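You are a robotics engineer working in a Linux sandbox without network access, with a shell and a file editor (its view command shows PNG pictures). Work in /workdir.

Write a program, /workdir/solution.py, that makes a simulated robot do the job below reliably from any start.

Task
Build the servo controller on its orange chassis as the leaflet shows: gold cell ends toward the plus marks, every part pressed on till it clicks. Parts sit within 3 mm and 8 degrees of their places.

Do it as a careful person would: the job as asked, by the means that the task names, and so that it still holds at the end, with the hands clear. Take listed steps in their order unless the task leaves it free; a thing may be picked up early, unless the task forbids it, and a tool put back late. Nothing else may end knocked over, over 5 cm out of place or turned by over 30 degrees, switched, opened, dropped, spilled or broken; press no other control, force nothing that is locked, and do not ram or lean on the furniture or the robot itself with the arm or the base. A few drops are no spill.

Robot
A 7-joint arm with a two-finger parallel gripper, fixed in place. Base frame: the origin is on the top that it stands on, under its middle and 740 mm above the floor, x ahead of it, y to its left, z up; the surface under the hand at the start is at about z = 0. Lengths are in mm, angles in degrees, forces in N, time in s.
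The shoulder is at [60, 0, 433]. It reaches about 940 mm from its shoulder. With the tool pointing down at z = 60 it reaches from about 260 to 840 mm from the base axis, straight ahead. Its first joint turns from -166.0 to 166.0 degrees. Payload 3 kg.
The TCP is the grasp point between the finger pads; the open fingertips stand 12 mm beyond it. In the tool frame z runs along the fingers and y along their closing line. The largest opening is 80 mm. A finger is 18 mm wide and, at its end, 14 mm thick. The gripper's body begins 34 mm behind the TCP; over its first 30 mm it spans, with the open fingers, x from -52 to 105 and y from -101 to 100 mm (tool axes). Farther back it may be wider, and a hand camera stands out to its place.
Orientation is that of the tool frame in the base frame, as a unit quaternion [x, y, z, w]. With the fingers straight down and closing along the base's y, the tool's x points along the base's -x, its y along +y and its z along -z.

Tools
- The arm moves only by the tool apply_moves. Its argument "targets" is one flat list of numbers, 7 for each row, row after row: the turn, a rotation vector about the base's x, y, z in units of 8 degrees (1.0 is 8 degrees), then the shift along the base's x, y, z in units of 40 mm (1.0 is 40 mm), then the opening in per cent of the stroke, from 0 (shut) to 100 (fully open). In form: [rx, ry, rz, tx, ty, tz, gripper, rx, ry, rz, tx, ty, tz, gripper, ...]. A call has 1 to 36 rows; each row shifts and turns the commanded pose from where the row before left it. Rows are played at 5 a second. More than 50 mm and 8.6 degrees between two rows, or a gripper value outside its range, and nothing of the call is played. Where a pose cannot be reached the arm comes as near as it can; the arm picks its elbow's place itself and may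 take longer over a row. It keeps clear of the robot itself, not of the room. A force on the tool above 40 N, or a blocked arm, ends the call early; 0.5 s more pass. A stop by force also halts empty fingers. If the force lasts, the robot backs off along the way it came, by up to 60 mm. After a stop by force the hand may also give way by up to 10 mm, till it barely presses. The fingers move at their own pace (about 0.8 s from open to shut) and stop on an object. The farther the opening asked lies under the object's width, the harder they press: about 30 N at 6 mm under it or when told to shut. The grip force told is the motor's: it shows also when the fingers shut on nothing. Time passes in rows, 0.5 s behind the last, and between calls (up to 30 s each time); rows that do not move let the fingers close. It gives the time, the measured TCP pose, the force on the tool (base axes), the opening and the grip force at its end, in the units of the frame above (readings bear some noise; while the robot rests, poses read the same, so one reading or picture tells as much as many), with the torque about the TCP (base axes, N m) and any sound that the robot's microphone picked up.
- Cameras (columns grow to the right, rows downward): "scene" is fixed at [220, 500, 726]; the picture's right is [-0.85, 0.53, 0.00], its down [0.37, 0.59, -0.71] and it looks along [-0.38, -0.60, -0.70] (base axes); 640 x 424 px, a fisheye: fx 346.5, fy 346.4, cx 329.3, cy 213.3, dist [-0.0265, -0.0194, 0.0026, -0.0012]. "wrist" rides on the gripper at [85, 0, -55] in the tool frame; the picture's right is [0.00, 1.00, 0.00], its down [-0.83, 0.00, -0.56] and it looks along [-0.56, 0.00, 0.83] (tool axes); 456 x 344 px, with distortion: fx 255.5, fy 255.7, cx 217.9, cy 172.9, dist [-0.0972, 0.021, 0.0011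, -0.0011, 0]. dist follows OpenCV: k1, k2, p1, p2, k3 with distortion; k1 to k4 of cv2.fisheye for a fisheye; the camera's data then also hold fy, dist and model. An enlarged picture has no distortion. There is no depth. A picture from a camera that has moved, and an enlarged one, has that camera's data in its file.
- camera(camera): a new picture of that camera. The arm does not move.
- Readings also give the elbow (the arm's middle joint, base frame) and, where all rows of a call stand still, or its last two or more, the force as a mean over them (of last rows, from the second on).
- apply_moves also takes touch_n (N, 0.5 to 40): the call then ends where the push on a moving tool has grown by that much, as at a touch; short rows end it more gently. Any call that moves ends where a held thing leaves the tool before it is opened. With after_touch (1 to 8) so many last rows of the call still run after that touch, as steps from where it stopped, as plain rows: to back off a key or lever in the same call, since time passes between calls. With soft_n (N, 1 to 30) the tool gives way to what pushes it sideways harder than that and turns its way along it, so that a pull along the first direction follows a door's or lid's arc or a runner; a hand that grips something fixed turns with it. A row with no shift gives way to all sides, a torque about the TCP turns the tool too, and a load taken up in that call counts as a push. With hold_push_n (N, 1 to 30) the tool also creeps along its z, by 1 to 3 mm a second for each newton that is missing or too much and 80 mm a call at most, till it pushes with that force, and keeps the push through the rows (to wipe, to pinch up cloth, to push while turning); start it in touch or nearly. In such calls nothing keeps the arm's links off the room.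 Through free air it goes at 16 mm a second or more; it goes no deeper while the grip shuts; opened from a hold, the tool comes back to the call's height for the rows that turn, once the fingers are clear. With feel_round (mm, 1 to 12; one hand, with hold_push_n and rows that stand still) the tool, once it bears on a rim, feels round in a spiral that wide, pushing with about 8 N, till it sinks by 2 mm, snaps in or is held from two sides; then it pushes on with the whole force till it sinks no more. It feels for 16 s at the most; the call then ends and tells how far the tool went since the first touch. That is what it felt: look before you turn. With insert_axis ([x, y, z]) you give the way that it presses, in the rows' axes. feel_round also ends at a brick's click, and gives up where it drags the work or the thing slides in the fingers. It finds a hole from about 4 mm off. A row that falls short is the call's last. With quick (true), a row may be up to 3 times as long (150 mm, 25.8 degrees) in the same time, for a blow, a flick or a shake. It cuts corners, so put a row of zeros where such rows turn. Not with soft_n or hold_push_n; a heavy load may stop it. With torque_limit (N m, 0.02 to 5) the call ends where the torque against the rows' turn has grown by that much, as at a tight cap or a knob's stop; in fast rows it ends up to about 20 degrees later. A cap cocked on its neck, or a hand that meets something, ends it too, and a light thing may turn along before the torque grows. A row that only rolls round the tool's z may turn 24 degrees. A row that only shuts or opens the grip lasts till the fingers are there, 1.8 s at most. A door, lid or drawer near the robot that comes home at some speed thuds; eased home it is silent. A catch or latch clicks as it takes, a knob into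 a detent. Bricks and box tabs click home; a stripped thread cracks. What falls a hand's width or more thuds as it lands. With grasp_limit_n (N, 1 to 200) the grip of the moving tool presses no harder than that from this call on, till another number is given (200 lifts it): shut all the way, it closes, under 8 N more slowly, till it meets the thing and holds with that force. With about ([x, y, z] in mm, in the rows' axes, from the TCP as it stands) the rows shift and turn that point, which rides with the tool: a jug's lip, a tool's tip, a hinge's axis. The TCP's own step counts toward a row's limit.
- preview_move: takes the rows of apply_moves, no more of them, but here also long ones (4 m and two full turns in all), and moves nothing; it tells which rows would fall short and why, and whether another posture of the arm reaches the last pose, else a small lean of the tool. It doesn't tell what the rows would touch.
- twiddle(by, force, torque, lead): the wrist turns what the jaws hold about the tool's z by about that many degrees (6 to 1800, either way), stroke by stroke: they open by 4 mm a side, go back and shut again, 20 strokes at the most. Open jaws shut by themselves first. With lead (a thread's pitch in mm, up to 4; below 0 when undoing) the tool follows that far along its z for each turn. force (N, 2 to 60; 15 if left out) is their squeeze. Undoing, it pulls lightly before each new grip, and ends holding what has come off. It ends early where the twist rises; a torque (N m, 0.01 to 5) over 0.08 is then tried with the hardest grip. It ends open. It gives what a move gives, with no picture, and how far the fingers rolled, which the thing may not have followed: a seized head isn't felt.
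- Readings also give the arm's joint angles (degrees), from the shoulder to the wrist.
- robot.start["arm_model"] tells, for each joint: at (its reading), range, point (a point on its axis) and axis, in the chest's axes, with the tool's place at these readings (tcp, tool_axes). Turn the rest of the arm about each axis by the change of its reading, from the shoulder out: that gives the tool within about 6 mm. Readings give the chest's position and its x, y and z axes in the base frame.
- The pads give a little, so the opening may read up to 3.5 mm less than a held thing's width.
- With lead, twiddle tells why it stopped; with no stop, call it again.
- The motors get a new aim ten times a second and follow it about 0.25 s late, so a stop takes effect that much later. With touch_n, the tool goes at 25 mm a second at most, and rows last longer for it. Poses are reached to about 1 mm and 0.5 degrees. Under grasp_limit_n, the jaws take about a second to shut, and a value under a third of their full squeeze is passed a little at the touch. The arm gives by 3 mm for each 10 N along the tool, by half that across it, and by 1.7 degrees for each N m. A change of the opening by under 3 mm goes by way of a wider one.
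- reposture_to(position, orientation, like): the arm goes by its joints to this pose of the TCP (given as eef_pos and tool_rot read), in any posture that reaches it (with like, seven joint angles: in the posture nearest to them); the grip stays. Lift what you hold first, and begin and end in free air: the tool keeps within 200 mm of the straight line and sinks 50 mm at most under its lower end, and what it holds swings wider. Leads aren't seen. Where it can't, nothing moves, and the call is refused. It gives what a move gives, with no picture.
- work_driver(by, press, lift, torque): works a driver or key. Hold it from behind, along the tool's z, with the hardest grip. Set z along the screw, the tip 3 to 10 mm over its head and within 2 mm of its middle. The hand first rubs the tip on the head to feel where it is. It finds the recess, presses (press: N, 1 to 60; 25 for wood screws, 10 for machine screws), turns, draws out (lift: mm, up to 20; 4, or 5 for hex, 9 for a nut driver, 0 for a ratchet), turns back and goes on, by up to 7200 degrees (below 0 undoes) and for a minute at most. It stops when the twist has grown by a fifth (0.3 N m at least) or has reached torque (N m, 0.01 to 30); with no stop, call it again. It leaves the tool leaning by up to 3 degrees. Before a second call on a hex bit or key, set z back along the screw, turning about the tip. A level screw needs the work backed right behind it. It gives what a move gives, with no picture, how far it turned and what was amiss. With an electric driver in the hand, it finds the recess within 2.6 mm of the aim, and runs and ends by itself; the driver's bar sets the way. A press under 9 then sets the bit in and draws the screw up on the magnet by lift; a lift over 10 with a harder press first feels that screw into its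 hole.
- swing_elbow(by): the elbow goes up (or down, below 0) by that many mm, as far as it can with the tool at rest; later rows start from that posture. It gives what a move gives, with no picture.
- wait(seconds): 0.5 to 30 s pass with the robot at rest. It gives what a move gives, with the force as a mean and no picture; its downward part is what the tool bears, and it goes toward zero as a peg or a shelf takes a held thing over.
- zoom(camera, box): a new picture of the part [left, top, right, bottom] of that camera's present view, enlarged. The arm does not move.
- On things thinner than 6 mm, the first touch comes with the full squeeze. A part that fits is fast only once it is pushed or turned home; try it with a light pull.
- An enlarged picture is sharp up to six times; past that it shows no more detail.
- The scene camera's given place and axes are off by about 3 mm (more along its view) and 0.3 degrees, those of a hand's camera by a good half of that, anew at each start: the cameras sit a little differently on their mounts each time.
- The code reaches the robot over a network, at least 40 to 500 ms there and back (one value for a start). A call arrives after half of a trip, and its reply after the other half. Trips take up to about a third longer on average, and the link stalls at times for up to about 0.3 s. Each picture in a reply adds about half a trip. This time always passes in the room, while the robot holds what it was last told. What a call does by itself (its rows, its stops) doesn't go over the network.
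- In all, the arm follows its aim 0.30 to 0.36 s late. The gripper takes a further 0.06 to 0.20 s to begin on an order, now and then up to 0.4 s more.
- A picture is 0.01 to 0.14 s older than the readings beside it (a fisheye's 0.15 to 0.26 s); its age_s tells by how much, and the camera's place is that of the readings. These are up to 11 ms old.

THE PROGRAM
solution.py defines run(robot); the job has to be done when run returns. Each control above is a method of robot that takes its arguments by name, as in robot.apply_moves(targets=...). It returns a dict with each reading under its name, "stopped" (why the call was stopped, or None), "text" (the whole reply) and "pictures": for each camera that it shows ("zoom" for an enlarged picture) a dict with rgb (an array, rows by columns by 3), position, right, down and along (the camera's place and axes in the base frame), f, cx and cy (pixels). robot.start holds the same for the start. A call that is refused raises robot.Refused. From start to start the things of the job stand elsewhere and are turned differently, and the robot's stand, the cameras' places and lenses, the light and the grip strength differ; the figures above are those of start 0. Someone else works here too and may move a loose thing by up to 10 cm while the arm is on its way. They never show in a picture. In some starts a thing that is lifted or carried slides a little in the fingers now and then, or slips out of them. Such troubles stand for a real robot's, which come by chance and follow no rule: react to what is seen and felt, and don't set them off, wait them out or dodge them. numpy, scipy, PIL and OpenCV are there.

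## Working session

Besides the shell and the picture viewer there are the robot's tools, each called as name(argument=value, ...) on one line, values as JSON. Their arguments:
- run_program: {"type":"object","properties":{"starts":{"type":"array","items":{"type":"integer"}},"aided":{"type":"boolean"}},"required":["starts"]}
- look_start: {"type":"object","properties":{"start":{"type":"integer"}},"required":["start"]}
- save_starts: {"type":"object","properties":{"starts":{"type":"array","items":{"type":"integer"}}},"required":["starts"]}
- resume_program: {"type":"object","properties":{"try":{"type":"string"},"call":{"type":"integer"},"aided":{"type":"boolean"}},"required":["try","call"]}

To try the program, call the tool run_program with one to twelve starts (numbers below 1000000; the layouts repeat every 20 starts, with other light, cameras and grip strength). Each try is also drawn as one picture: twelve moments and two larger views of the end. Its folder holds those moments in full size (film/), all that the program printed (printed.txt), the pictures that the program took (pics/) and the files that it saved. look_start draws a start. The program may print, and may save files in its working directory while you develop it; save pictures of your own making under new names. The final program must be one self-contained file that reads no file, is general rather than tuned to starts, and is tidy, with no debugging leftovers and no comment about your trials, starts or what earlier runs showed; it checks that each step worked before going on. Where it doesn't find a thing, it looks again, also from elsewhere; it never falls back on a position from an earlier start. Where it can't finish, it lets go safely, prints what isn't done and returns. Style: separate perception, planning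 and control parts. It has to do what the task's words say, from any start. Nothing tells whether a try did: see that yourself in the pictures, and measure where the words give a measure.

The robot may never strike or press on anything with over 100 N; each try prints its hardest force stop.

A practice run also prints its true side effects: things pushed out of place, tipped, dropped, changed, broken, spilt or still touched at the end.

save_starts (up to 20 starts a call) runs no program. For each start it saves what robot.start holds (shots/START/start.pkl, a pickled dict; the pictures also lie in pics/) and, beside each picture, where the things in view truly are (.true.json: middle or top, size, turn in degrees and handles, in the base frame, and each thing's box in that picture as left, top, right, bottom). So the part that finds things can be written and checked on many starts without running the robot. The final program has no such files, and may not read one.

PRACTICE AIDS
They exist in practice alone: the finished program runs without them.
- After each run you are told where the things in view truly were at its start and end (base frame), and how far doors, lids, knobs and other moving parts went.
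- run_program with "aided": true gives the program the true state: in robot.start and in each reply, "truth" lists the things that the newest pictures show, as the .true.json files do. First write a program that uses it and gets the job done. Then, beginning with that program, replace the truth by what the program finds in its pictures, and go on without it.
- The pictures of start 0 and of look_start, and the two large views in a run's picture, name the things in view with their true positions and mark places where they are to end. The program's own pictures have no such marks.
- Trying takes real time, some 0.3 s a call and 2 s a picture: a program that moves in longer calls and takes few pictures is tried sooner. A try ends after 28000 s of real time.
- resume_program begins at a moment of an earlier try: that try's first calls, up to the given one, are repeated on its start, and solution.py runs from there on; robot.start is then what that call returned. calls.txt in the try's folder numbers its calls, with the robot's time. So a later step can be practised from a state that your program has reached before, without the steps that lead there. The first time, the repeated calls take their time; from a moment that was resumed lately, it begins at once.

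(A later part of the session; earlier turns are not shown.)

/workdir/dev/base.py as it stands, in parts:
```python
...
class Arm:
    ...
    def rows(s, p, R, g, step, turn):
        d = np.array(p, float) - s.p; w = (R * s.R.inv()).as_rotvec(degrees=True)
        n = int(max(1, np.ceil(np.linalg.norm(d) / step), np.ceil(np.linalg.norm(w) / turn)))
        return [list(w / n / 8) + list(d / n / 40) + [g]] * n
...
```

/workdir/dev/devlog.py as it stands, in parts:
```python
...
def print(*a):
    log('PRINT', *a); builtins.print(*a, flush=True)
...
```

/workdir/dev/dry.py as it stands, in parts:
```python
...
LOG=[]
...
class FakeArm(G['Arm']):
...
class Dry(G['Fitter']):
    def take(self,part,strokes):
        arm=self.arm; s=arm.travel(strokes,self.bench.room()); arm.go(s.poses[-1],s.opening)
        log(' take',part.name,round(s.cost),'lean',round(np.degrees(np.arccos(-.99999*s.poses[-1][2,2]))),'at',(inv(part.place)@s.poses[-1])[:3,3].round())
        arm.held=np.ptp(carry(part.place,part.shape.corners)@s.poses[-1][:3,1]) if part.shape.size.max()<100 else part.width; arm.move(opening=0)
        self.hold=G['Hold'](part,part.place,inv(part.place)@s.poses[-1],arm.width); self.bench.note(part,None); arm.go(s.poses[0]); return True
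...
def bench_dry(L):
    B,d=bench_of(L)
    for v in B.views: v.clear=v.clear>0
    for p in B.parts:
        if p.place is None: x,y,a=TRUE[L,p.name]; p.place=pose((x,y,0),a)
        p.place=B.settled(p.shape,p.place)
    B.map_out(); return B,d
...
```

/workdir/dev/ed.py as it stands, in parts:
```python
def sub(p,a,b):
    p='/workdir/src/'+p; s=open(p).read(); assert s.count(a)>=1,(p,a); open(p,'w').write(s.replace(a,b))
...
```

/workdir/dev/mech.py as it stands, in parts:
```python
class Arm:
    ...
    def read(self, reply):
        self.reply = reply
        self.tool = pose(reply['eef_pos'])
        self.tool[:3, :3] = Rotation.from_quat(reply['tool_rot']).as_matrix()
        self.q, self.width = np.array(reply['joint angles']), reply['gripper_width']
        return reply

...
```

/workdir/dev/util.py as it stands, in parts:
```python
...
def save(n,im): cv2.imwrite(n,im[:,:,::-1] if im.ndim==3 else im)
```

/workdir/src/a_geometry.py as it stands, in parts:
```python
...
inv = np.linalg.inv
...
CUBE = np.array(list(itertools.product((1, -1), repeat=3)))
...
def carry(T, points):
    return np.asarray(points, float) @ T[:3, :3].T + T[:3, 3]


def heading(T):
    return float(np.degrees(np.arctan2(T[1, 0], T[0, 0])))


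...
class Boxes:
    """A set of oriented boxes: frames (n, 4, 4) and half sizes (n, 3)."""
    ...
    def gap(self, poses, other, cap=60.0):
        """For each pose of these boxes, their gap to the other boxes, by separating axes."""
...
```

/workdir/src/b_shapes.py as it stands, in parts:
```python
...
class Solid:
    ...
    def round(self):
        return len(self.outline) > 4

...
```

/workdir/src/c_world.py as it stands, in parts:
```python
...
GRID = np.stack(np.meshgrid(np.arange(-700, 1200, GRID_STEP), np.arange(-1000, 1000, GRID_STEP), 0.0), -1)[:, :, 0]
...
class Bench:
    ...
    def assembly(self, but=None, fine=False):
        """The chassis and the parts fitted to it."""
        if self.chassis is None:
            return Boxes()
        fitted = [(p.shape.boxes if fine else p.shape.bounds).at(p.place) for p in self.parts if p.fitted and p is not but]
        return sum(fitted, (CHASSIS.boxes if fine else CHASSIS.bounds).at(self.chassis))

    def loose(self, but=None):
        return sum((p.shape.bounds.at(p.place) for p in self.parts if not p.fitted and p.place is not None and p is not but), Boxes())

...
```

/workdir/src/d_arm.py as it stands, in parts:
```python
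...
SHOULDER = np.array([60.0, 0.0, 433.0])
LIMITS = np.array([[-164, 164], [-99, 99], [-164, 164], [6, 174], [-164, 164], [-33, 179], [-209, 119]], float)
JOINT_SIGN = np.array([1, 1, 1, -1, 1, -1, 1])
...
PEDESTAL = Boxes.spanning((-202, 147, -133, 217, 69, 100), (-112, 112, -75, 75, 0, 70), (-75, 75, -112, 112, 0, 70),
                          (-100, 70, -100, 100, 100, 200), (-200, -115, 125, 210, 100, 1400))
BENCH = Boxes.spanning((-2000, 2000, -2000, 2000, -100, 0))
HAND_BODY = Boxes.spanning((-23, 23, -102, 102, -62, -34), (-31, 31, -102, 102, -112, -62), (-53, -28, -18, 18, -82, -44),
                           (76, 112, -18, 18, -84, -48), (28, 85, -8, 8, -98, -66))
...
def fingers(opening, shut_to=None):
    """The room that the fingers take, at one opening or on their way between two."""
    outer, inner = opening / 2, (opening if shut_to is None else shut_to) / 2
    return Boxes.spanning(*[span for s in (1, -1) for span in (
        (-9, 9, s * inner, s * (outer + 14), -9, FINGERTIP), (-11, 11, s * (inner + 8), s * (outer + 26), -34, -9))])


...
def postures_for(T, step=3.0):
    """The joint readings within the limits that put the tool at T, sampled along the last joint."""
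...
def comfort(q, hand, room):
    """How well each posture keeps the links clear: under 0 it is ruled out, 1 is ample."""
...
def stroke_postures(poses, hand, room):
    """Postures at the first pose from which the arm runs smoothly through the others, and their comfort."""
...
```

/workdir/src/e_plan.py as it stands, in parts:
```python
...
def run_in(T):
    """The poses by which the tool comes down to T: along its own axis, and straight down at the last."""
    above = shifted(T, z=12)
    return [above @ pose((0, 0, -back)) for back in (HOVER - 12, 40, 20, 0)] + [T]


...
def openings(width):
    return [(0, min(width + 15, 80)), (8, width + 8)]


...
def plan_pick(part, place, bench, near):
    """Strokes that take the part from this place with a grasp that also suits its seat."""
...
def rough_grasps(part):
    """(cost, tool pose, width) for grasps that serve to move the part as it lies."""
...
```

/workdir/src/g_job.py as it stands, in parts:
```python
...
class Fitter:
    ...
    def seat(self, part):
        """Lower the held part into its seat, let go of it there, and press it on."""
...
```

```bash
cd /workdir; cat build.sh res.sh brief.sh dev/devlog.py dev/dry.py dev/t18.py dev/ed.py dev/lib.py dev/t7.py dev/t8.py dev/t17.py
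```

```text
#!/bin/bash
cd /workdir/src
F="a_geometry.py b_shapes.py b_kit.py c_vision.py c_search.py c_world.py d_arm.py e_plan.py f_control.py g_job.py"
if [ "$1" = final ]; then cat $F | grep -v '# DEV$' > ../solution.py; else cat $F ../dev/devlog.py $1 > ../solution.py; fi
python -m py_compile ../solution.py
#!/bin/bash
# res.sh folder call
printf "\ndef run(robot):\n    assemble(*restore(robot, '$1', $2))\n" > /workdir/dev/resume.py
/workdir/build.sh ../dev/resume.py
#!/bin/bash
# only the unusual lines of a run
for r in "$@"; do echo "#### $r"; grep -v -E '\]  hover 0\.[6-9]|\]   z .* 0\.[6-9][0-9]?$|\]  seat |plus|REFUSED|\] DEV|call [0-9]+ (None stopped in row [0-9]+: the force on the tool changed|snap )|touch \(0, 0\)|\]   push|\]   sits.* 0\.[6-9][0-9]? |\]   shut.* 0\.[6-9][0-9]? |found .* 0\.[7-9][0-9]? |^  |   hold' runs/$r/printed.txt | cut -c1-${W:-170} | awk '/\] == /{printf "%s%s ", (p?"":""), $3"@"$NF; p=1; next} {if(p)print ""; p=0; print}' | head -${N:-45}; echo; done


import json, time, sys
np.set_printoptions(suppress=True, precision=1, linewidth=200)
KEPT = [0]
def log(*a):
    with open('log.txt', 'a') as f: builtins.print(f'[{KEPT[0]}]', *a, file=f)
import builtins
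def print(*a):
    log('PRINT', *a); builtins.print(*a, flush=True)
def clock():
    return round(time.process_time())
def keep(p, arm):
    KEPT[0] += 1
    n = f'p{KEPT[0]:03d}'
    cv2.imwrite(n + '.png', np.asarray(p['rgb'])[:, :, ::-1])
    json.dump({**{k: (x.tolist() if hasattr(x, 'tolist') else x) for k, x in p.items() if k != 'rgb'}, 'opening': arm.width, 'tool': arm.wide.tool.tolist(), 'mount': arm.mount.tolist()}, open(n + '.json', 'w'))
def keep_map(B):
    import pickle
    pickle.dump({'wood': B.wood, 'chassis': B.chassis, 'places': [p.place for p in B.parts], **{k: (getattr(B, k).frames, getattr(B, k).halves) for k in ('walls', 'leaflet', 'cell_rest', 'strangers', 'scene_camera')}}, open('bench.pkl', 'wb'))
import pickle
W = [None]
class Watched:
    def __init__(self, robot, calls=0):
        self.r, self.calls, self.truth = robot, calls, None
        self.start, self.Refused = robot.start, robot.Refused
        W[0] = self
    def __getattr__(self, name):
        def call(**k):
            reply = getattr(self.r, name)(**k)
            self.calls += 1
            if reply.get('truth') and name == 'camera': self.truth = reply['truth']
            return reply
        return call
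def truth(part, T, axes=None):
    t = W[0].truth
    if not t: return ''
    t = t['things'] if isinstance(t, dict) else t
    name = {'hood': 'controller hood', 'first cell': 'lithium cell', 'second cell': 'lithium cell'}.get(part.name, part.name)
    c = carry(T, part.shape.middle)
    t = sorted([x for x in t if x['name'] == name], key=lambda x: norm(np.array(x['centre']) - c))
    if not t: return 'T?'
    d = np.array(t[0]['centre']) - c
    if axes is not None: d = d @ axes[:3, :3]
    per = part.shape.period or 1e-9
    return f"T{d} yaw {(t[0]['yaw'] - heading(T) + per / 2) % per - per / 2:.1f} tilt {t[0].get('tilt')}"
def plain(x):
    if isinstance(x, Boxes): return ('B', x.frames, x.halves)
    if isinstance(x, View): return ('V', {**vars(x), 'blurs': {}})
    if isinstance(x, Part): return ('P', {k: v for k, v in vars(x).items() if k != 'shape'})
    if isinstance(x, list): return ('L', [plain(i) for i in x])
    return ('X', x)
def unplain(x):
    if x[0] == 'B': return Boxes(x[1], x[2])
    if x[0] == 'V':
        v = View.__new__(View); v.__dict__.update(x[1]); return v
    if x[0] == 'P':
        p = next(p for p in kit() if p.name == x[1]['name'])
        p.place, p.fitted = x[1]['place'], x[1]['fitted']
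        p.seat[:3, :3] = x[1]['seat'][:3, :3]
        return p
    if x[0] == 'L': return [unplain(i) for i in x[1]]
    return x[1]
def checkpoint(part, arm, bench):
    log(f'== {part.name}  cpu {clock()} call {W[0].calls}')
    pickle.dump({'bench': {k: plain(v) for k, v in vars(bench).items()}, 'mount': arm.mount, 'aim': arm.aim, 'opening': arm.opening, 'clicks': arm.clicks, 'biases': arm.camera_biases, 'kept': KEPT[0]},
                open(f'c{W[0].calls}.pkl', 'wb'))
def restore(robot, folder, call):
    d = pickle.load(open(f'/workdir/runs/{folder}/c{call}.pkl', 'rb'))
    robot = Watched(robot, call)
    arm = Arm(robot); arm.mount, arm.aim, arm.opening = d['mount'], d['aim'], d['opening']; KEPT[0] = d['kept']; arm.clicks, arm.camera_biases = d['clicks'], d['biases']; arm.aim = arm.tool
    bench = Bench((0, 0), (0, 0, 0)); bench.__dict__.update({k: unplain(v) for k, v in d['bench'].items()})
    return arm, bench
from t18 import *
import builtins, re as _re
LOG=[]
def log(*a): LOG.append(' '.join(map(str,a)))
def checkpoint(*a): pass
def keep(*a): pass
def truth(*a): return ''
import t7, lib
G=dict(vars(lib)); G.update(log=log,checkpoint=checkpoint,keep=keep,truth=truth,print=log)
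for f in ('f_control','g_job'): exec(compile(open(f'/workdir/src/{f}.py').read(),f,'exec'),G)
class FakeArm(G['Arm']):
    def __init__(self,aim):
        q=postures_for(aim); self.posture=q[comfort(q,HAND_BODY,Boxes()).argmax()]; self.tool=self.aim=aim; self.opening=self.width=80; self.clicks=0; self.force=np.zeros(3); self.held=None
    def move(self,T=None,opening=None,**k):
        if opening is not None: self.opening=min(opening,80); self.width=max(self.opening,self.held or 0)
        if T is not None:
            for s in np.linspace(0,1,5)[1:]:
                X=twist(np.r_[0,0,0,s*turn_between(self.aim,T)])@self.aim; X[:3,3]=self.aim[:3,3]+s*(T-self.aim)[:3,3]
                q=postures_for(X,1.0)
                if not len(q): raise Trouble('DRY unreachable')
                self.posture=q[norm(q-self.posture,axis=1).argmin()]
            self.tool=self.aim=T
        return True
    def ease_down(self,level,most):
        if self.opening==0 and self.held is None: self.clicks+=1
        return self.move(shifted(self.aim,z=level-self.aim[2,3]))
    def swing(self,goal): self.posture=goal; self.tool=self.aim=link_frames(goal)[0,7]
class Dry(G['Fitter']):
    def take(self,part,strokes):
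        arm=self.arm; s=arm.travel(strokes,self.bench.room()); arm.go(s.poses[-1],s.opening)
        log(' take',part.name,round(s.cost),'lean',round(np.degrees(np.arccos(-.99999*s.poses[-1][2,2]))),'at',(inv(part.place)@s.poses[-1])[:3,3].round())
        arm.held=np.ptp(carry(part.place,part.shape.corners)@s.poses[-1][:3,1]) if part.shape.size.max()<100 else part.width; arm.move(opening=0)
        self.hold=G['Hold'](part,part.place,inv(part.place)@s.poses[-1],arm.width); self.bench.note(part,None); arm.go(s.poses[0]); return True
    def let_go(self,by):
        super().let_go(by); self.arm.held=None
TRUE={(1,'buzzer'):(279,223,0),(7,'hood'):(597,-267,153),(17,'main board'):(437,540,90),(18,'driver module'):(443,417,49)}
def bench_dry(L):
    B,d=bench_of(L)
    for v in B.views: v.clear=v.clear>0
    for p in B.parts:
        if p.place is None: x,y,a=TRUE[L,p.name]; p.place=pose((x,y,0),a)
        p.place=B.settled(p.shape,p.place)
    B.map_out(); return B,d
def dry(B,aim,verbose=False):
    LOG.clear(); arm=FakeArm(aim); F=Dry(arm,B,None); G['TRIES']=4; t=time.time(); ok=True
    try:
        for p in B.parts:
            if not p.fitted: F.fit(p)
    except Trouble as e: log('FAILED',e); ok=False
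    bad=[l for l in LOG if verbose or 'Trouble' in l or 'FAILED' in l or 'way of' in l]
    return f"ok {ok} parks {sum('park' in l for l in LOG)} t {time.time()-t:.0f} "+('\n' if verbose else ' | ').join(dict.fromkeys(bad) if not verbose else bad)
if __name__=='__main__':
    Ls=[int(a) for a in sys.argv[1:] if a!='v'] or range(20)
    for L in Ls:
        B,d=bench_dry(L); builtins.print(L,B.chassis[:2,3].round(),round(heading(B.chassis)),dry(B,d['aim'],'v' in sys.argv),flush=True)
from t7 import *
def folder(L): return f'028_start{L+20}' if L<10 else f'029_start{L+20}'
def bench_of(L):
    f=folder(L); c=int(glob.glob(f'/workdir/runs/{f}/c[0-9]*.pkl')[0].split('/c')[-1][:-4]); return state(f,c)
if __name__=='__main__':
  ims=[]
  for L,sh,at in ((1,BUZZER,(279,223)),(7,HOOD,(597,-267)),(17,BOARD,(437,540)),(18,DRIVER,(443,417))):
    B,d=bench_of(L); p=np.array([*at,sh.middle[2]])
    known=OWN_BODY+B.leaflet+B.walls+B.assembly()
    n=0
    for v in B.views[-5:]:
        u=v.project(p)
        if not v.shows(u[None])[0]: continue
        bl=[s for s in [*blobs(v,sh),*blobs(v,sh,~WOOD)] if norm(s-p)<sh.size.max()*.7]
        print(L,u,[(s.round(),on_wood(v,sh,s),known.hide(s,v.camera[:3,3],-2)[0]) for s in bl])
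        if n<2:
          im=v.rgb.copy(); cv2.circle(im,tuple(u.astype(int).tolist()),22,(0,255,255),1); ims+=[im,classim(v)]; n+=1
  sheet(ims,4,456)
def sub(p,a,b):
    p='/workdir/src/'+p; s=open(p).read(); assert s.count(a)>=1,(p,a); open(p,'w').write(s.replace(a,b))
def span(p,a,b,new):
    p='/workdir/src/'+p; s=open(p).read(); i=s.index(a); j=s.index(b,i) if b else len(s); open(p,'w').write(s[:i]+new+s[j:])
import glob, json, sys, time
for f in ('a_geometry','b_shapes','b_kit','c_vision','c_search','c_world','d_arm','e_plan'):
    try: exec(compile(open(f'/workdir/src/{f}.py').read(),f,'exec'))
    except FileNotFoundError: pass
from util import load, save
np.set_printoptions(precision=2,suppress=True,linewidth=170)
def mk(p,mount=np.eye(4),opening=80):
    c=load(p); v=View(c,mount)
    if 'dist' in c: v=View(c,mount,v.given@inv(TOOL_TO_CAMERA),opening)
    return v
def draw(v,shape,T,im=None,k=2,col=(0,255,255)):
    if im is None: im=cv2.resize(v.rgb,None,fx=k,fy=k,interpolation=cv2.INTER_CUBIC)
    for u in v.project(carry(T,shape.edges(v.eye(T))[:,:3])): cv2.circle(im,tuple(np.clip(((u+.5)*k-.5)*8,-1e5,1e5).round().astype(int).tolist()),8,col,-1,cv2.LINE_AA,3)
    return im
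def dims(shape,obs,reach=1.0,show=None):
    """obs: list of (T,[views]); estimates plane offsets with free level poses"""
    cols={};A=[];b=[];w=[]
    def col(k): return cols.setdefault(k,len(cols))
    for oi,(T,views) in enumerate(obs):
        for v in views:
            m=match_edges(v,shape,T,reach); r=m.misses(T); P=carry(T,m.rows[:,:3]); u0=v.project(P)
            G=np.stack([dot(v.project(P+e*.01)-u0,m.normals)/.01 for e in T[:3,:3].T],-1)
            for i,row in enumerate(m.rows):
                s=shape.solids[int(row[14])];e={}
                if row[12]: N=np.array([row[6:9]]);D=N.T
                else: N=np.array([row[6:9],row[9:12]]);D=np.linalg.pinv(N)
                for n,d in zip(N,D.T):
                    nl=s.frame[:3,:3].T@n; ax=abs(nl).argmax()
                    if s.round and abs(nl[2])<.5:
                        e[col((int(row[14]),'r'))]=G[i]@d
                        if not np.allclose(s.outline.mean(0),0): e[col((int(row[14]),'cx'))]=G[i]@d*nl[0];e[col((int(row[14]),'cy'))]=G[i]@d*nl[1]
                    else: e[col((int(row[14]),'xyz'[ax]+'-+'[int(nl[ax]>0)]))]=G[i]@d
                A.append(e);b.append(-r[i]);w.append(m.weights[i])
    M=np.zeros((len(A),len(cols)))
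    for i,e in enumerate(A):
        for k,x in e.items(): M[i,k]=x
    b=np.array(b);w=np.array(w);x=np.zeros(len(cols))
    for sp in (6,4,2,1.5,1,1):
        ww=w/(1+((M@x-b)/sp)**2)**2; H=(M.T*ww)@M; x=np.linalg.solve(H+np.eye(len(x))*2,(M.T*ww)@b)
    for i,s in enumerate(shape.solids):
        if show and i not in show: continue
        base={'x-':s.outline[:,0].min(),'x+':s.outline[:,0].max(),'y-':s.outline[:,1].min(),'y+':s.outline[:,1].max(),'z-':s.low,'z+':s.high,'r':np.ptp(s.outline[:,0])/2,'cx':s.outline[:,0].mean(),'cy':s.outline[:,1].mean()}
        print('  ',i,' '.join(f"{k}{base[k]:.1f}>{base[k]+x[cols[i,k]]*(-1 if k[-1]=='-' else 1):.2f}" for k in base if (i,k) in cols and H[cols[i,k],cols[i,k]]>15))
def classim(v):
    im=np.zeros(v.classes.shape+(3,),np.uint8)+np.uint8([255,0,255])
    for b,c in ((WOOD,(170,130,80)),(LIGHT,(230,230,230)),(DARK,(20,20,20)),(RED,(200,0,0)),(ORANGE,(255,120,0)),(PURPLE,(120,0,200)),(BLUE,(0,60,255)),(GREEN,(0,180,0)),(YELLOW,(255,255,0))): im[(v.classes&b)>0]=c
    return im
def mapim(B):
    im=cv2.resize(np.where(B.wood[...,None],np.uint8([200,170,120]),np.uint8([90,90,90])),None,fx=2,fy=2,interpolation=cv2.INTER_NEAREST)
    for boxes,c in ((B.walls,(255,255,255)),(B.leaflet,(0,255,255)),(B.strangers,(255,0,0)),(B.assembly()+B.loose(),(0,0,255)),(OWN_BODY,(0,0,0))):
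        for f,h in zip(boxes.frames,boxes.halves):
            P=carry(f,np.array(list(itertools.product((1,-1),repeat=3)))*h)
            u=((P[:,:2]-GRID[0,0,:2])/GRID_STEP*2+1).astype(np.int32)
            cv2.polylines(im,[cv2.convexHull(u)],True,c,1)
            if boxes is B.strangers: cv2.putText(im,f'{2*h[2]:.0f}',tuple(u.mean(0).astype(int).tolist()),0,.33,(255,255,0))
    return im
def log(*a): print(*a)
def pv(run,n):
    c=load(f'/workdir/runs/{run}/p{n:03d}.png'); return View(c,np.array(c['tool']),np.array(c['mount']),c['opening'])
def sheet(ims,cols=3,w=608,name='m.png'):
    ims=[cv2.resize(i,(w,int(w*.754)),interpolation=cv2.INTER_AREA) for i in ims]
    while len(ims)%cols: ims.append(ims[0]*0)
    save(name,np.vstack([np.hstack(ims[i:i+cols]) for i in range(0,len(ims),cols)]))
from lib import *
import pickle
exec(open('/workdir/dev/devlog.py').read().split('import pickle\nW')[1].join(['W','']))
def state(folder,call):
    d = pickle.load(open(f'/workdir/runs/{folder}/c{call}.pkl', 'rb'))
    bench = Bench((0, 0), (0, 0, 0)); bench.__dict__.update({k: unplain(v) for k, v in d['bench'].items()})
    return bench,d
if __name__=='__main__':
    B,d=state('015_start0',175)
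    part=B.parts[3]; near=postures_for(d['aim'])[0]
    save('m.png',cv2.resize(mapim(B),None,fx=1.5,fy=1.5))
    room=B.room(part,fine=True)
    st=[s for c,T,w in rough_grasps(part) for e,o in openings(w) for s in clear_stroke(run_in(T),o,.6*w,room,c+e)]
    print(len(st),len(cheapest(st,room,near)),free_spots(part,B))
    for c,T,w in rough_grasps(part):
        P=np.array(run_in(T)); g=(HAND_BODY+fingers(w+8)).gap(P,PEDESTAL,60).min()
        if g>0: print(round(heading(T)),round(np.degrees(np.arccos(-T[2,2]))),round(g),round(HAND_BODY.gap(P,room+BENCH,20).min()),round(fingers(w+8).gap(P,room,20).min()),len(stroke_postures(P,HAND_BODY,room)[0]),len(postures_for(T)))
from t7 import *
def why(B,part,near,pitches=(0,)):
  room=B.room(part,fine=True)
  for c,G in grasps(part,pitches):
    for turn in alike_turns(part.shape):
      seat=B.chassis@part.seat@turn
      P=np.array([shifted(seat@G,z=z) for z in (HOVER,50,25,part.drop)])
      claws=fingers(part.width+RELEASE,part.width)
      print(round(c),round(heading(P[-1])), (HAND_BODY+claws).gap(P,PEDESTAL,60), HAND_BODY.gap(P,room,20).min().round(1), claws.gap(P,room,10).min().round(1), len(stroke_postures(P,HAND_BODY+claws,B.room(part))[0]))
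if __name__=='__main__':
  B,d=state('019_start0',362); near=postures_for(d['aim'])[0]
  for i in (7,8,9,10):
    print(B.parts[i].name); why(B,B.parts[i],near)
    B.parts[i].place=B.chassis@B.parts[i].seat; B.parts[i].fitted=True
from lib import *
def gaps(q,opening=80):
    q=np.atleast_2d(np.array(q,float)); frames=link_frames(q); hand=HAND_BODY+fingers(opening)
    on_link = frames[:, BALLS[:, 0].astype(int)]
    centres, radii = np.einsum('nbij,bj->nbi', on_link[..., :3, :3], BALLS[:, 1:4]) + on_link[..., :3, 3], BALLS[:, 4]
    w = norm(centres[:, WRIST, None] - centres[:, None, TRUNK], axis=-1) - radii[WRIST, None] - radii[TRUNK]
    tt = np.einsum('nbi,nij->nbj', centres[:, TRUNK] - frames[:, None, 7, :3, 3], frames[:, 7, :3, :3])
    per=[[Boxes(hand.frames[i:i+1],hand.halves[i:i+1]).gap(frames[0,7],Boxes(PEDESTAL.frames[j:j+1],PEDESTAL.halves[j:j+1]),200)[0] for j in range(4)] for i in range(len(hand.frames))]
    return f"tcp {frames[0,7,:3,3].round()} wrist-trunk {w.min():.0f} hand-trunk {(hand.distance(tt) - radii[TRUNK]).min():.0f} hand-ped {np.min(per):.0f} {np.unravel_index(np.argmin(per),np.shape(per))} links-ped {(PEDESTAL.distance(centres[:, OUTER]) - radii[OUTER]).min():.0f}"
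if __name__=='__main__':
  for a,b in (([23.7,14.8,-5.5,162.9,134.8,-15,-102.1],[14.4,19.9,-5.3,160,142.7,-6.2,-13.8]),([96.5,32.9,-33.1,170.9,119,-14.6,-167.8],[61.3,29.6,-27.7,165.4,116.8,-2,-68.4]),([64.1,20.1,-7.6,158.4,55.3,2.9,79.7],[11.9,20.2,28.2,156.4,120.2,-10.8,7])):
    for q in np.linspace(a,b,9): print(q.round(),gaps(q,80 if a[0]!=64.1 else 27))
    print()
```

```bash
cd /workdir/dev; export OMP_NUM_THREADS=1; cat > /tmp/t.py <<'EOF'
from dry import *
import traceback
B,d=bench_dry(0)
LOG.clear(); arm=FakeArm(d['aim']); F=Dry(arm,B,None); part=B.parts[0]
t=time.time()
picks=plan_pick(part,part.place,B,arm.posture); builtins.print(len(picks),time.time()-t, arm.posture, [ (round(p.cost),p.posture) for p in picks[:4]])
try:
    F.take(part,picks); F.seat(part)
except Trouble: traceback.print_exc()
builtins.print(LOG, time.time()-t)
EOF
PYTHONPATH=. timeout 300 python /tmp/t.py
```

```text
Traceback (most recent call last):
  File "/tmp/t.py", line 1, in <module>
    from dry import *
  File "/workdir/dev/dry.py", line 1, in <module>
    from t18 import *
  File "/workdir/dev/t18.py", line 1, in <module>
    from t7 import *
  File "/workdir/dev/t7.py", line 1, in <module>
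    from lib import *
  File "/workdir/dev/lib.py", line 3, in <module>
    try: exec(compile(open(f'/workdir/src/{f}.py').read(),f,'exec'))
         ~~~~^^^^^^^^^^^^^^^^^^^^^^^^^^^^^^^^^^^^^^^^^^^^^^^^^^^^^^^
  File "a_geometry", line 5, in <module>
    from util import load, save
    ^^^^^^^^^^
ModuleNotFoundError: No module named 'cv2'
```

```bash
cd /workdir/dev; export OMP_NUM_THREADS=1; PYTHONPATH=.:$PYTHONPATH timeout 300 python /tmp/t.py
```

```text
24 0.661109447479248 [-142.63   19.64 -149.85  134.75    6.46   92.52   -8.  ] [(82, array([-10.07,  46.31,  45.01, 132.41, -37.26,  43.9 ,  49.  ])), (83, array([-13.25,  44.52,  46.29, 138.09, -56.07,  34.91,  64.  ])), (83, array([ -17.12,   52.62,   51.04,  131.35,  -46.61,   48.93, -125.  ])), (84, array([ -17.81,   48.45,   50.2 ,  137.42,  -61.35,   38.87, -113.  ]))]
[] 8.519416332244873Traceback (most recent call last):
  File "/tmp/t.py", line 8, in <module>
    F.take(part,picks); F.seat(part)
    ~~~~~~^^^^^^^^^^^^
  File "/workdir/dev/dry.py", line 30, in take
    arm=self.arm; s=arm.travel(strokes,self.bench.room()); arm.go(s.poses[-1],s.opening)
                    ~~~~~~~~~~^^^^^^^^^^^^^^^^^^^^^^^^^^^
  File "f_control", line 95, in travel
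lib.Trouble: there is no clear way for the arm
```

```bash
cd /workdir/dev; export OMP_NUM_THREADS=1; export PYTHONPATH=.:$PYTHONPATH; python - <<'EOF'
from ed import *
sub('d_arm.py','[-99, 99], [-164, 164], [6, 174]','[-99, 99], [-120, 120], [6, 174]')
s=open('dry.py').read()
s=s.replace("self.posture=q[comfort(q,HAND_BODY,Boxes()).argmax()]","self.posture=q[(comfort(q,HAND_BODY,Boxes())-abs(q[:,2])/200).argmax()]")
open('dry.py','w').write(s)
EOF
(timeout 270 python dry.py 0 1 2 4 5 6 7 8 9 > /tmp/d1 2>&1 &) ; timeout 270 python dry.py 10 11 12 13 14 15 16 17 18 19 > /tmp/d2 2>&1; sleep 5; cat /tmp/d1 /tmp/d2
```

```text
0 [270. -50.] -90 ok True parks 4 t 13 The terminal block is in the way of the relay.
1 [297.  85.] -45 ok False parks 0 t 4 Trouble with the display module: there is no room to take it | FAILED the display module would not go on
2 [270. -50.] -90 ok True parks 3 t 11 
4 [270.  50.] -90 ok True parks 4 t 11 
5 [270. 150.] -90 ok True parks 3 t 11 
6 [270. 250.] -90 ok True parks 2 t 9 
7 [368.  14.] -45 ok True parks 4 t 13 The fuse is in the way of the display module. | The driver module is in the way of the display module.
8 [270. 150.] -90 ok True parks 4 t 14 
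10 [270.  50.] -90 ok True parks 5 t 15 
11 [368. -14.] -135 ok False parks 0 t 1 Trouble with the main board: there is no room to take it | FAILED the main board would not go on
12 [297. -85.] -135 ok True parks 3 t 10 
13 [270. 150.] -90 ok True parks 2 t 8 
14 [270. 150.] -90 ok True parks 4 t 12 
15 [ 270. -150.] -90 ok False parks 1 t 7 Trouble with the relay: there is no room to take it | FAILED the relay would not go on
16 [270.  50.] -90 ok False parks 1 t 7 Trouble with the fuse: there is no room to take it | FAILED the fuse would not go on
17 [270. 250.] -90 ok True parks 2 t 9 
18 [368.  56.] -135 ok False parks 2 t 12 Trouble with the second cell: there is no room to take it | FAILED the second cell would not go on
19 [297. -85.] -135 ok True parks 2 t 9 
```

```bash
cd /workdir/dev; export OMP_NUM_THREADS=1; export PYTHONPATH=.:$PYTHONPATH; cat > t19.py <<'EOF'
from dry import *
def mapim2(B,k=1.0):
    lo=np.array([-250,-650]); W=int(1100*k); H=int(1300*k)
    def px(P): P=np.asarray(P); return np.stack([(650-P[...,1])*k,(850-P[...,0])*k],-1).astype(np.int32)
    im=np.full((W,H,3),90,np.uint8)
    for p in GRID[B.wood]:
        u=px(p); cv2.rectangle(im,tuple((u-int(3*k)).tolist()),tuple((u+int(3*k)).tolist()),(200,170,120),-1)
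    for boxes,c in ((B.walls,(255,255,255)),(B.leaflet,(0,255,255)),(B.cell_rest,(0,255,0)),(B.strangers,(255,0,0)),(B.assembly()+B.loose(),(0,0,255)),(PEDESTAL,(0,0,0))):
        for f,h in zip(boxes.frames,boxes.halves):
            u=px(carry(f,CUBE*h)); cv2.polylines(im,[cv2.convexHull(u)],True,c,1)
            if boxes is B.strangers: cv2.putText(im,f'{2*h[2]:.0f}',tuple(u.mean(0).astype(int).tolist()),0,.4,(255,255,0))
    for p in B.parts:
        if p.place is not None and not p.fitted: cv2.putText(im,p.name[:3],tuple(px(p.place[:3,3]).tolist()),0,.4,(0,0,0))
    return im
if __name__=='__main__':
    ims=[]
    for L in map(int,sys.argv[1:]):
        B,d=bench_dry(L); im=mapim2(B,.6); cv2.putText(im,f'L{L}',(5,20),0,.7,(255,255,255),2); ims.append(im)
        builtins.print(L,[(p.name[:4],p.place[:2,3].round().tolist(),round(heading(p.place))) for p in B.parts])
    while len(ims)%2: ims.append(ims[0]*0)
    save('m.png',np.vstack([np.hstack(ims[i:i+2]) for i in range(0,len(ims),2)]))
EOF
python t19.py 1 11 15 16
```

```text
1 [('main', [169.0, 346.0], -50), ('disp', [2.0, 242.0], 165), ('driv', [97.0, 311.0], 47), ('rela', [277.0, 369.0], 77), ('fuse', [415.0, 216.0], -9), ('term', [383.0, 165.0], 55), ('buzz', [279.0, 223.0], 0), ('firs', [383.0, -285.0], -124), ('seco', [521.0, -155.0], 163), ('hood', [585.0, -32.0], -34), ('knob', [419.0, -17.0], 1)]
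11 [('main', [413.0, -174.0], 59), ('disp', [696.0, 47.0], 14), ('driv', [393.0, 220.0], 92), ('rela', [321.0, 222.0], 20), ('fuse', [569.0, 1.0], 74), ('term', [479.0, 134.0], 6), ('buzz', [507.0, 94.0], 0), ('firs', [282.0, -145.0], -128), ('seco', [98.0, -256.0], 118), ('hood', [210.0, -364.0], -142), ('knob', [176.0, -220.0], -4)]
15 [('main', [370.0, 119.0], 67), ('disp', [387.0, -32.0], 113), ('driv', [232.0, 161.0], 135), ('rela', [169.0, 11.0], 25), ('fuse', [434.0, -235.0], 96), ('term', [287.0, 26.0], 168), ('buzz', [396.0, -106.0], -2), ('firs', [352.0, -313.0], 40), ('seco', [98.0, -242.0], 90), ('hood', [361.0, -516.0], -160), ('knob', [157.0, -462.0], 7)]
16 [('main', [403.0, 368.0], 3), ('disp', [321.0, 232.0], 144), ('driv', [417.0, 91.0], 16), ('rela', [113.0, 260.0], 78), ('fuse', [209.0, 182.0], 15), ('term', [440.0, 186.0], 179), ('buzz', [291.0, 302.0], 0), ('firs', [344.0, -125.0], -9), ('seco', [204.0, -114.0], -89), ('hood', [379.0, -319.0], -120), ('knob', [133.0, -185.0], -8)]
```

View /workdir/dev/m.png

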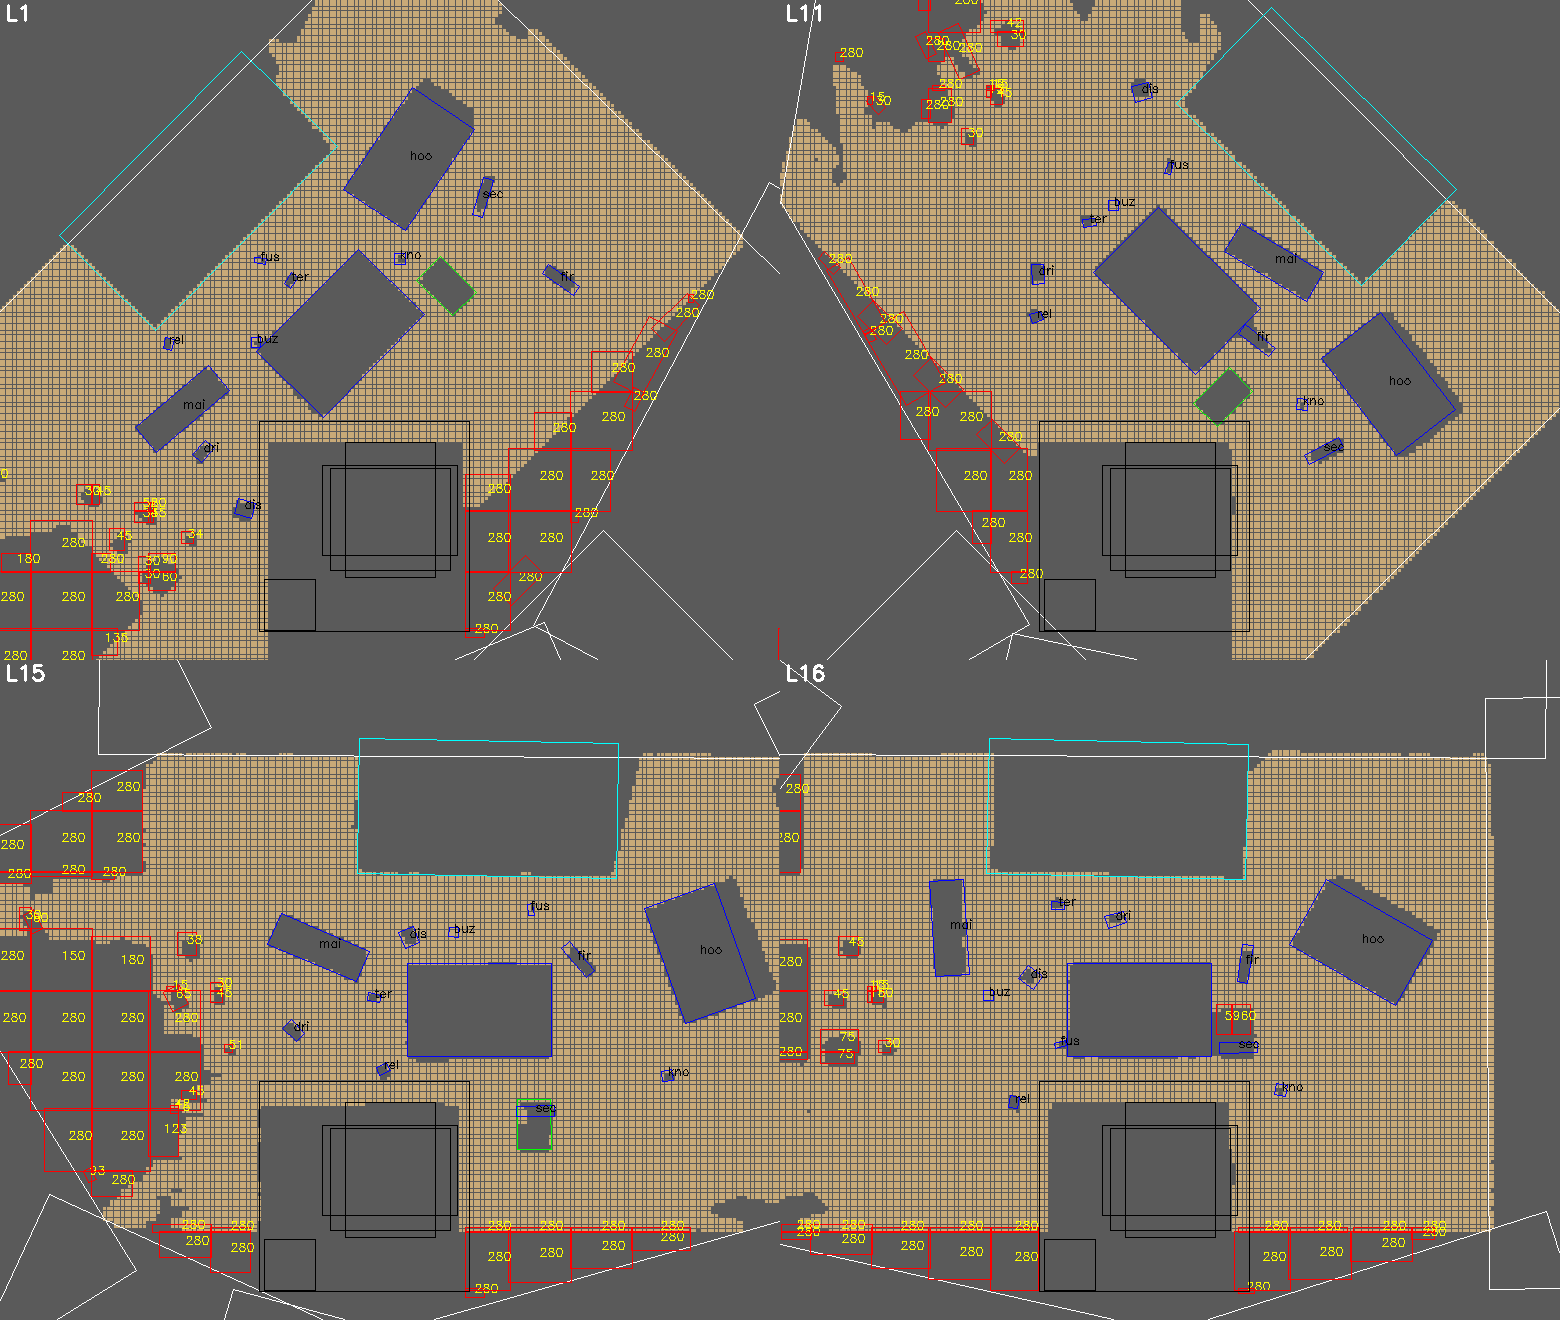

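```bash
cd /workdir/dev; export OMP_NUM_THREADS=1; export PYTHONPATH=.:$PYTHONPATH; cat exp1.py | head -60; cat > t20.py <<'EOF'
from dry import *
def explain(B,part,near,top=12):
    room=B.room(part,fine=True); rows=[]
    for c,T,w in rough_grasps(part):
        for e,o in openings(w):
            P=np.array(run_in(T)); claws=fingers(o,.6*w)
            a=(HAND_BODY+claws).gap(P,PEDESTAL,30).min()-15; b=HAND_BODY.gap(P,room+BENCH,20).min()-4; f=claws.gap(P,room,10).min()-1.5
            rows.append((min(a,b,f),a,b,f,c,T,o,P))
    rows.sort(key=lambda r:-r[0])
    for m,a,b,f,c,T,o,P in rows[:top]:
        q,e=stroke_postures(P,HAND_BODY+fingers(o),room)
        builtins.print(f'  ped {a:.1f} body {b:.1f} fing {f:.1f} cost {c:.0f} yaw {heading(T):.0f} lean {np.degrees(np.arccos(-.9999*T[2,2])):.0f} camup {T[2,0]>0} open {o:.0f} postures {len(q)} raw {len(postures_for(T))}')
def upto(B,name):
    for p in B.parts:
        if p.name.startswith(name): return p
        p.place=B.chassis@p.seat; p.fitted=True
if __name__=='__main__':
  for L,name in ((1,'disp'),(11,'main'),(15,'relay'),(16,'fuse'),(18,'second')):
    B,d=bench_dry(L); part=upto(B,name); builtins.print(L,name,part.place[:3,3],heading(part.place),(inv(B.chassis)@part.place)[:3,3]); explain(B,part,FakeArm(d['aim']).posture,8)
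EOF
python t20.py
```

```text
def run(robot):
    robot = Watched(robot)
    arm = Arm(robot)
    bench = Bench(arm.tool[:2, 3], robot.start['pictures']['scene']['position'])
    scout = Scout(arm, bench)
    scout.survey()
    log('chassis', json.dumps(bench.chassis.tolist()))
    C = bench.chassis
    for turn in range(0, 360, 45):
        for distance, lean, x in ((260, 22, 0), (260, 40, 0), (150, 0, -40), (150, 0, 40), (170, 22, 0)):
            target = carry(C, (x, -10, PLATE_TOP))
            if scout.look_from([(0, aimed_at(target, distance, heading(C) + turn, lean))], target, bench.room()):
                log('view', turn, distance, lean, x)
                if distance > 200:
                    [arm.zoom(carry(C, (x, 0, PLATE_TOP) + CUBE * (55, 66, 0))) for x in (-55, 55)]
                else:
                    arm.zoom(carry(C, (x, -10, PLATE_TOP) + CUBE * (40, 40, 0)))
1 disp [  2.16 241.72   0.04] 164.9188602541927 [-319.93  -95.83    0.  ]
  ped 6.0 body -0.6 fing 8.5 cost 64 yaw -90 lean 46 camup True open 48 postures 0 raw 31
  ped 6.0 body -0.6 fing 8.5 cost 64 yaw -90 lean 46 camup True open 41 postures 0 raw 31
  ped 2.5 body -0.9 fing 8.5 cost 49 yaw -90 lean 46 camup True open 48 postures 0 raw 31
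  ped 2.5 body -0.9 fing 8.5 cost 49 yaw -90 lean 46 camup True open 41 postures 0 raw 31
  ped -2.6 body 6.7 fing 8.5 cost 61 yaw -90 lean 40 camup True open 48 postures 0 raw 32
  ped -2.6 body 6.7 fing 8.5 cost 61 yaw -90 lean 40 camup True open 41 postures 0 raw 32
  ped 1.6 body -4.1 fing 8.5 cost 41 yaw -105 lean 46 camup True open 41 postures 20 raw 33
  ped 1.6 body -4.1 fing 8.5 cost 41 yaw -105 lean 46 camup True open 34 postures 20 raw 33
11 main [ 412.78 -173.76    0.3 ] 58.89197286011216 [ 81.2  144.71   0.  ]
  ped 15.0 body -1.3 fing 2.6 cost 36 yaw 59 lean 15 camup False open 71 postures 43 raw 69
  ped 15.0 body -1.3 fing 6.0 cost 36 yaw 59 lean 15 camup False open 64 postures 43 raw 69
  ped 15.0 body -4.3 fing 6.0 cost 20 yaw 59 lean 15 camup False open 71 postures 43 raw 70
  ped 15.0 body -4.3 fing 8.5 cost 20 yaw 59 lean 15 camup False open 64 postures 43 raw 70
  ped 15.0 body -5.3 fing 3.9 cost 71 yaw 59 lean 15 camup True open 71 postures 53 raw 86
  ped 15.0 body -5.3 fing 6.4 cost 71 yaw 59 lean 15 camup True open 64 postures 53 raw 86
  ped 15.0 body -5.3 fing 3.9 cost 71 yaw -121 lean 15 camup False open 71 postures 58 raw 89
  ped 15.0 body -5.3 fing 6.4 cost 71 yaw -121 lean 15 camup False open 64 postures 58 raw 89
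15 relay [168.53  11.26  -0.01] 24.53917648334523 [-161.16 -101.54    0.  ]
  ped 3.4 body 1.8 fing 4.2 cost 85 yaw 175 lean 46 camup True open 39 postures 0 raw 35
  ped 3.4 body 1.8 fing 4.2 cost 85 yaw 175 lean 46 camup True open 32 postures 0 raw 35
  ped -0.1 body 0.1 fing 1.5 cost 70 yaw 175 lean 46 camup True open 39 postures 0 raw 35
  ped -0.1 body 0.1 fing 1.5 cost 70 yaw 175 lean 46 camup True open 32 postures 0 raw 35
  ped -3.4 body 7.6 fing 5.5 cost 82 yaw 175 lean 40 camup True open 39 postures 0 raw 50
  ped -3.4 body 7.6 fing 5.9 cost 82 yaw 175 lean 40 camup True open 32 postures 0 raw 50
  ped 11.8 body -4.3 fing 2.5 cost 88 yaw 175 lean 52 camup True open 39 postures 0 raw 36
  ped 11.8 body -4.3 fing 2.5 cost 88 yaw 175 lean 52 camup True open 32 postures 0 raw 36
16 fuse [209.01 182.45  -0.21] 15.10525229992005 [-132.36  -60.88    0.  ]
  ped 10.0 body 6.2 fing -1.9 cost 111 yaw -120 lean 52 camup True open 28 postures 29 raw 34
  ped 5.1 body 10.1 fing -2.3 cost 108 yaw -120 lean 46 camup True open 28 postures 29 raw 34
  ped -0.1 body 14.4 fing -2.9 cost 105 yaw -120 lean 40 camup True open 28 postures 29 raw 35
  ped 10.0 body 6.2 fing -3.3 cost 111 yaw -120 lean 52 camup True open 35 postures 29 raw 34
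  ped 5.1 body 10.1 fing -3.7 cost 108 yaw -120 lean 46 camup True open 35 postures 29 raw 34
  ped -0.1 body 14.4 fing -4.1 cost 105 yaw -120 lean 40 camup True open 35 postures 29 raw 35
  ped 8.0 body 3.2 fing -5.0 cost 96 yaw -120 lean 52 camup True open 28 postures 29 raw 34
  ped 3.1 body 7.1 fing -5.6 cost 93 yaw -120 lean 46 camup True open 28 postures 29 raw 34
18 second [192.39  -0.84   0.38] -141.40603382353493 [164.26 -83.81   0.  ]
  ped -24.2 body -23.6 fing -12.1 cost 73 yaw -6 lean 1 camup False open 73 postures 0 raw 69
  ped -24.2 body -23.6 fing -12.1 cost 73 yaw -6 lean 1 camup False open 66 postures 0 raw 69
  ped -24.2 body -23.6 fing -12.1 cost 88 yaw -6 lean 1 camup False open 73 postures 0 raw 70
  ped -24.2 body -23.6 fing -12.1 cost 88 yaw -6 lean 1 camup False open 66 postures 0 raw 70
  ped -14.3 body -31.6 fing -28.3 cost 43 yaw -141 lean 52 camup True open 33 postures 0 raw 35
  ped -14.3 body -31.6 fing -25.6 cost 43 yaw -141 lean 52 camup True open 26 postures 0 raw 35
  ped -24.6 body -32.7 fing -17.4 cost 50 yaw 9 lean 1 camup False open 62 postures 0 raw 71
  ped -24.6 body -32.7 fing -16.9 cost 50 yaw 9 lean 1 camup False open 55 postures 0 raw 71
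```

```bash
cd /workdir/dev; export OMP_NUM_THREADS=1; export PYTHONPATH=.:$PYTHONPATH; python t19.py 18 3 9 7; grep -l preview *.py; grep -rl "preview" ../runs/*/calls.txt | head
```

```text
18 [('main', [678.0, 235.0], -143), ('disp', [447.0, 279.0], 147), ('driv', [443.0, 417.0], 49), ('rela', [500.0, 44.0], 34), ('fuse', [436.0, 215.0], 52), ('term', [419.0, -76.0], 114), ('buzz', [560.0, 113.0], 6), ('firs', [283.0, -81.0], -157), ('seco', [192.0, -1.0], -141), ('hood', [215.0, -287.0], -69), ('knob', [374.0, -125.0], 7)]
3 [('main', [397.0, -150.0], 38), ('disp', [273.0, 50.0], 117), ('driv', [382.0, 1.0], 109), ('rela', [325.0, -93.0], 37), ('fuse', [254.0, -63.0], 52), ('term', [384.0, 60.0], 140), ('buzz', [113.0, -336.0], 0), ('firs', [257.0, -264.0], -129), ('seco', [174.0, -419.0], -115), ('hood', [32.0, -522.0], 9), ('knob', [10.0, -351.0], -5)]
9 [('main', [595.0, 6.0], -141), ('disp', [314.0, 199.0], 26), ('driv', [536.0, 124.0], 77), ('rela', [476.0, -162.0], 158), ('fuse', [389.0, 16.0], 125), ('term', [468.0, -37.0], 172), ('buzz', [290.0, 124.0], -2), ('firs', [367.0, -218.0], 16), ('seco', [41.0, -255.0], 49), ('hood', [176.0, -301.0], -136), ('knob', [289.0, -339.0], 0)]
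7 [('main', [216.0, 298.0], 31), ('disp', [162.0, 91.0], 43), ('driv', [267.0, 133.0], 167), ('rela', [372.0, 273.0], 74), ('fuse', [236.0, 95.0], 124), ('term', [296.0, 225.0], 132), ('buzz', [202.0, 169.0], 0), ('firs', [352.0, -133.0], 150), ('seco', [592.0, -60.0], 165), ('hood', [597.0, -267.0], 153), ('knob', [509.0, 39.0], -6)]
../runs/005_start0/calls.txt
../runs/008_start0/calls.txt
```

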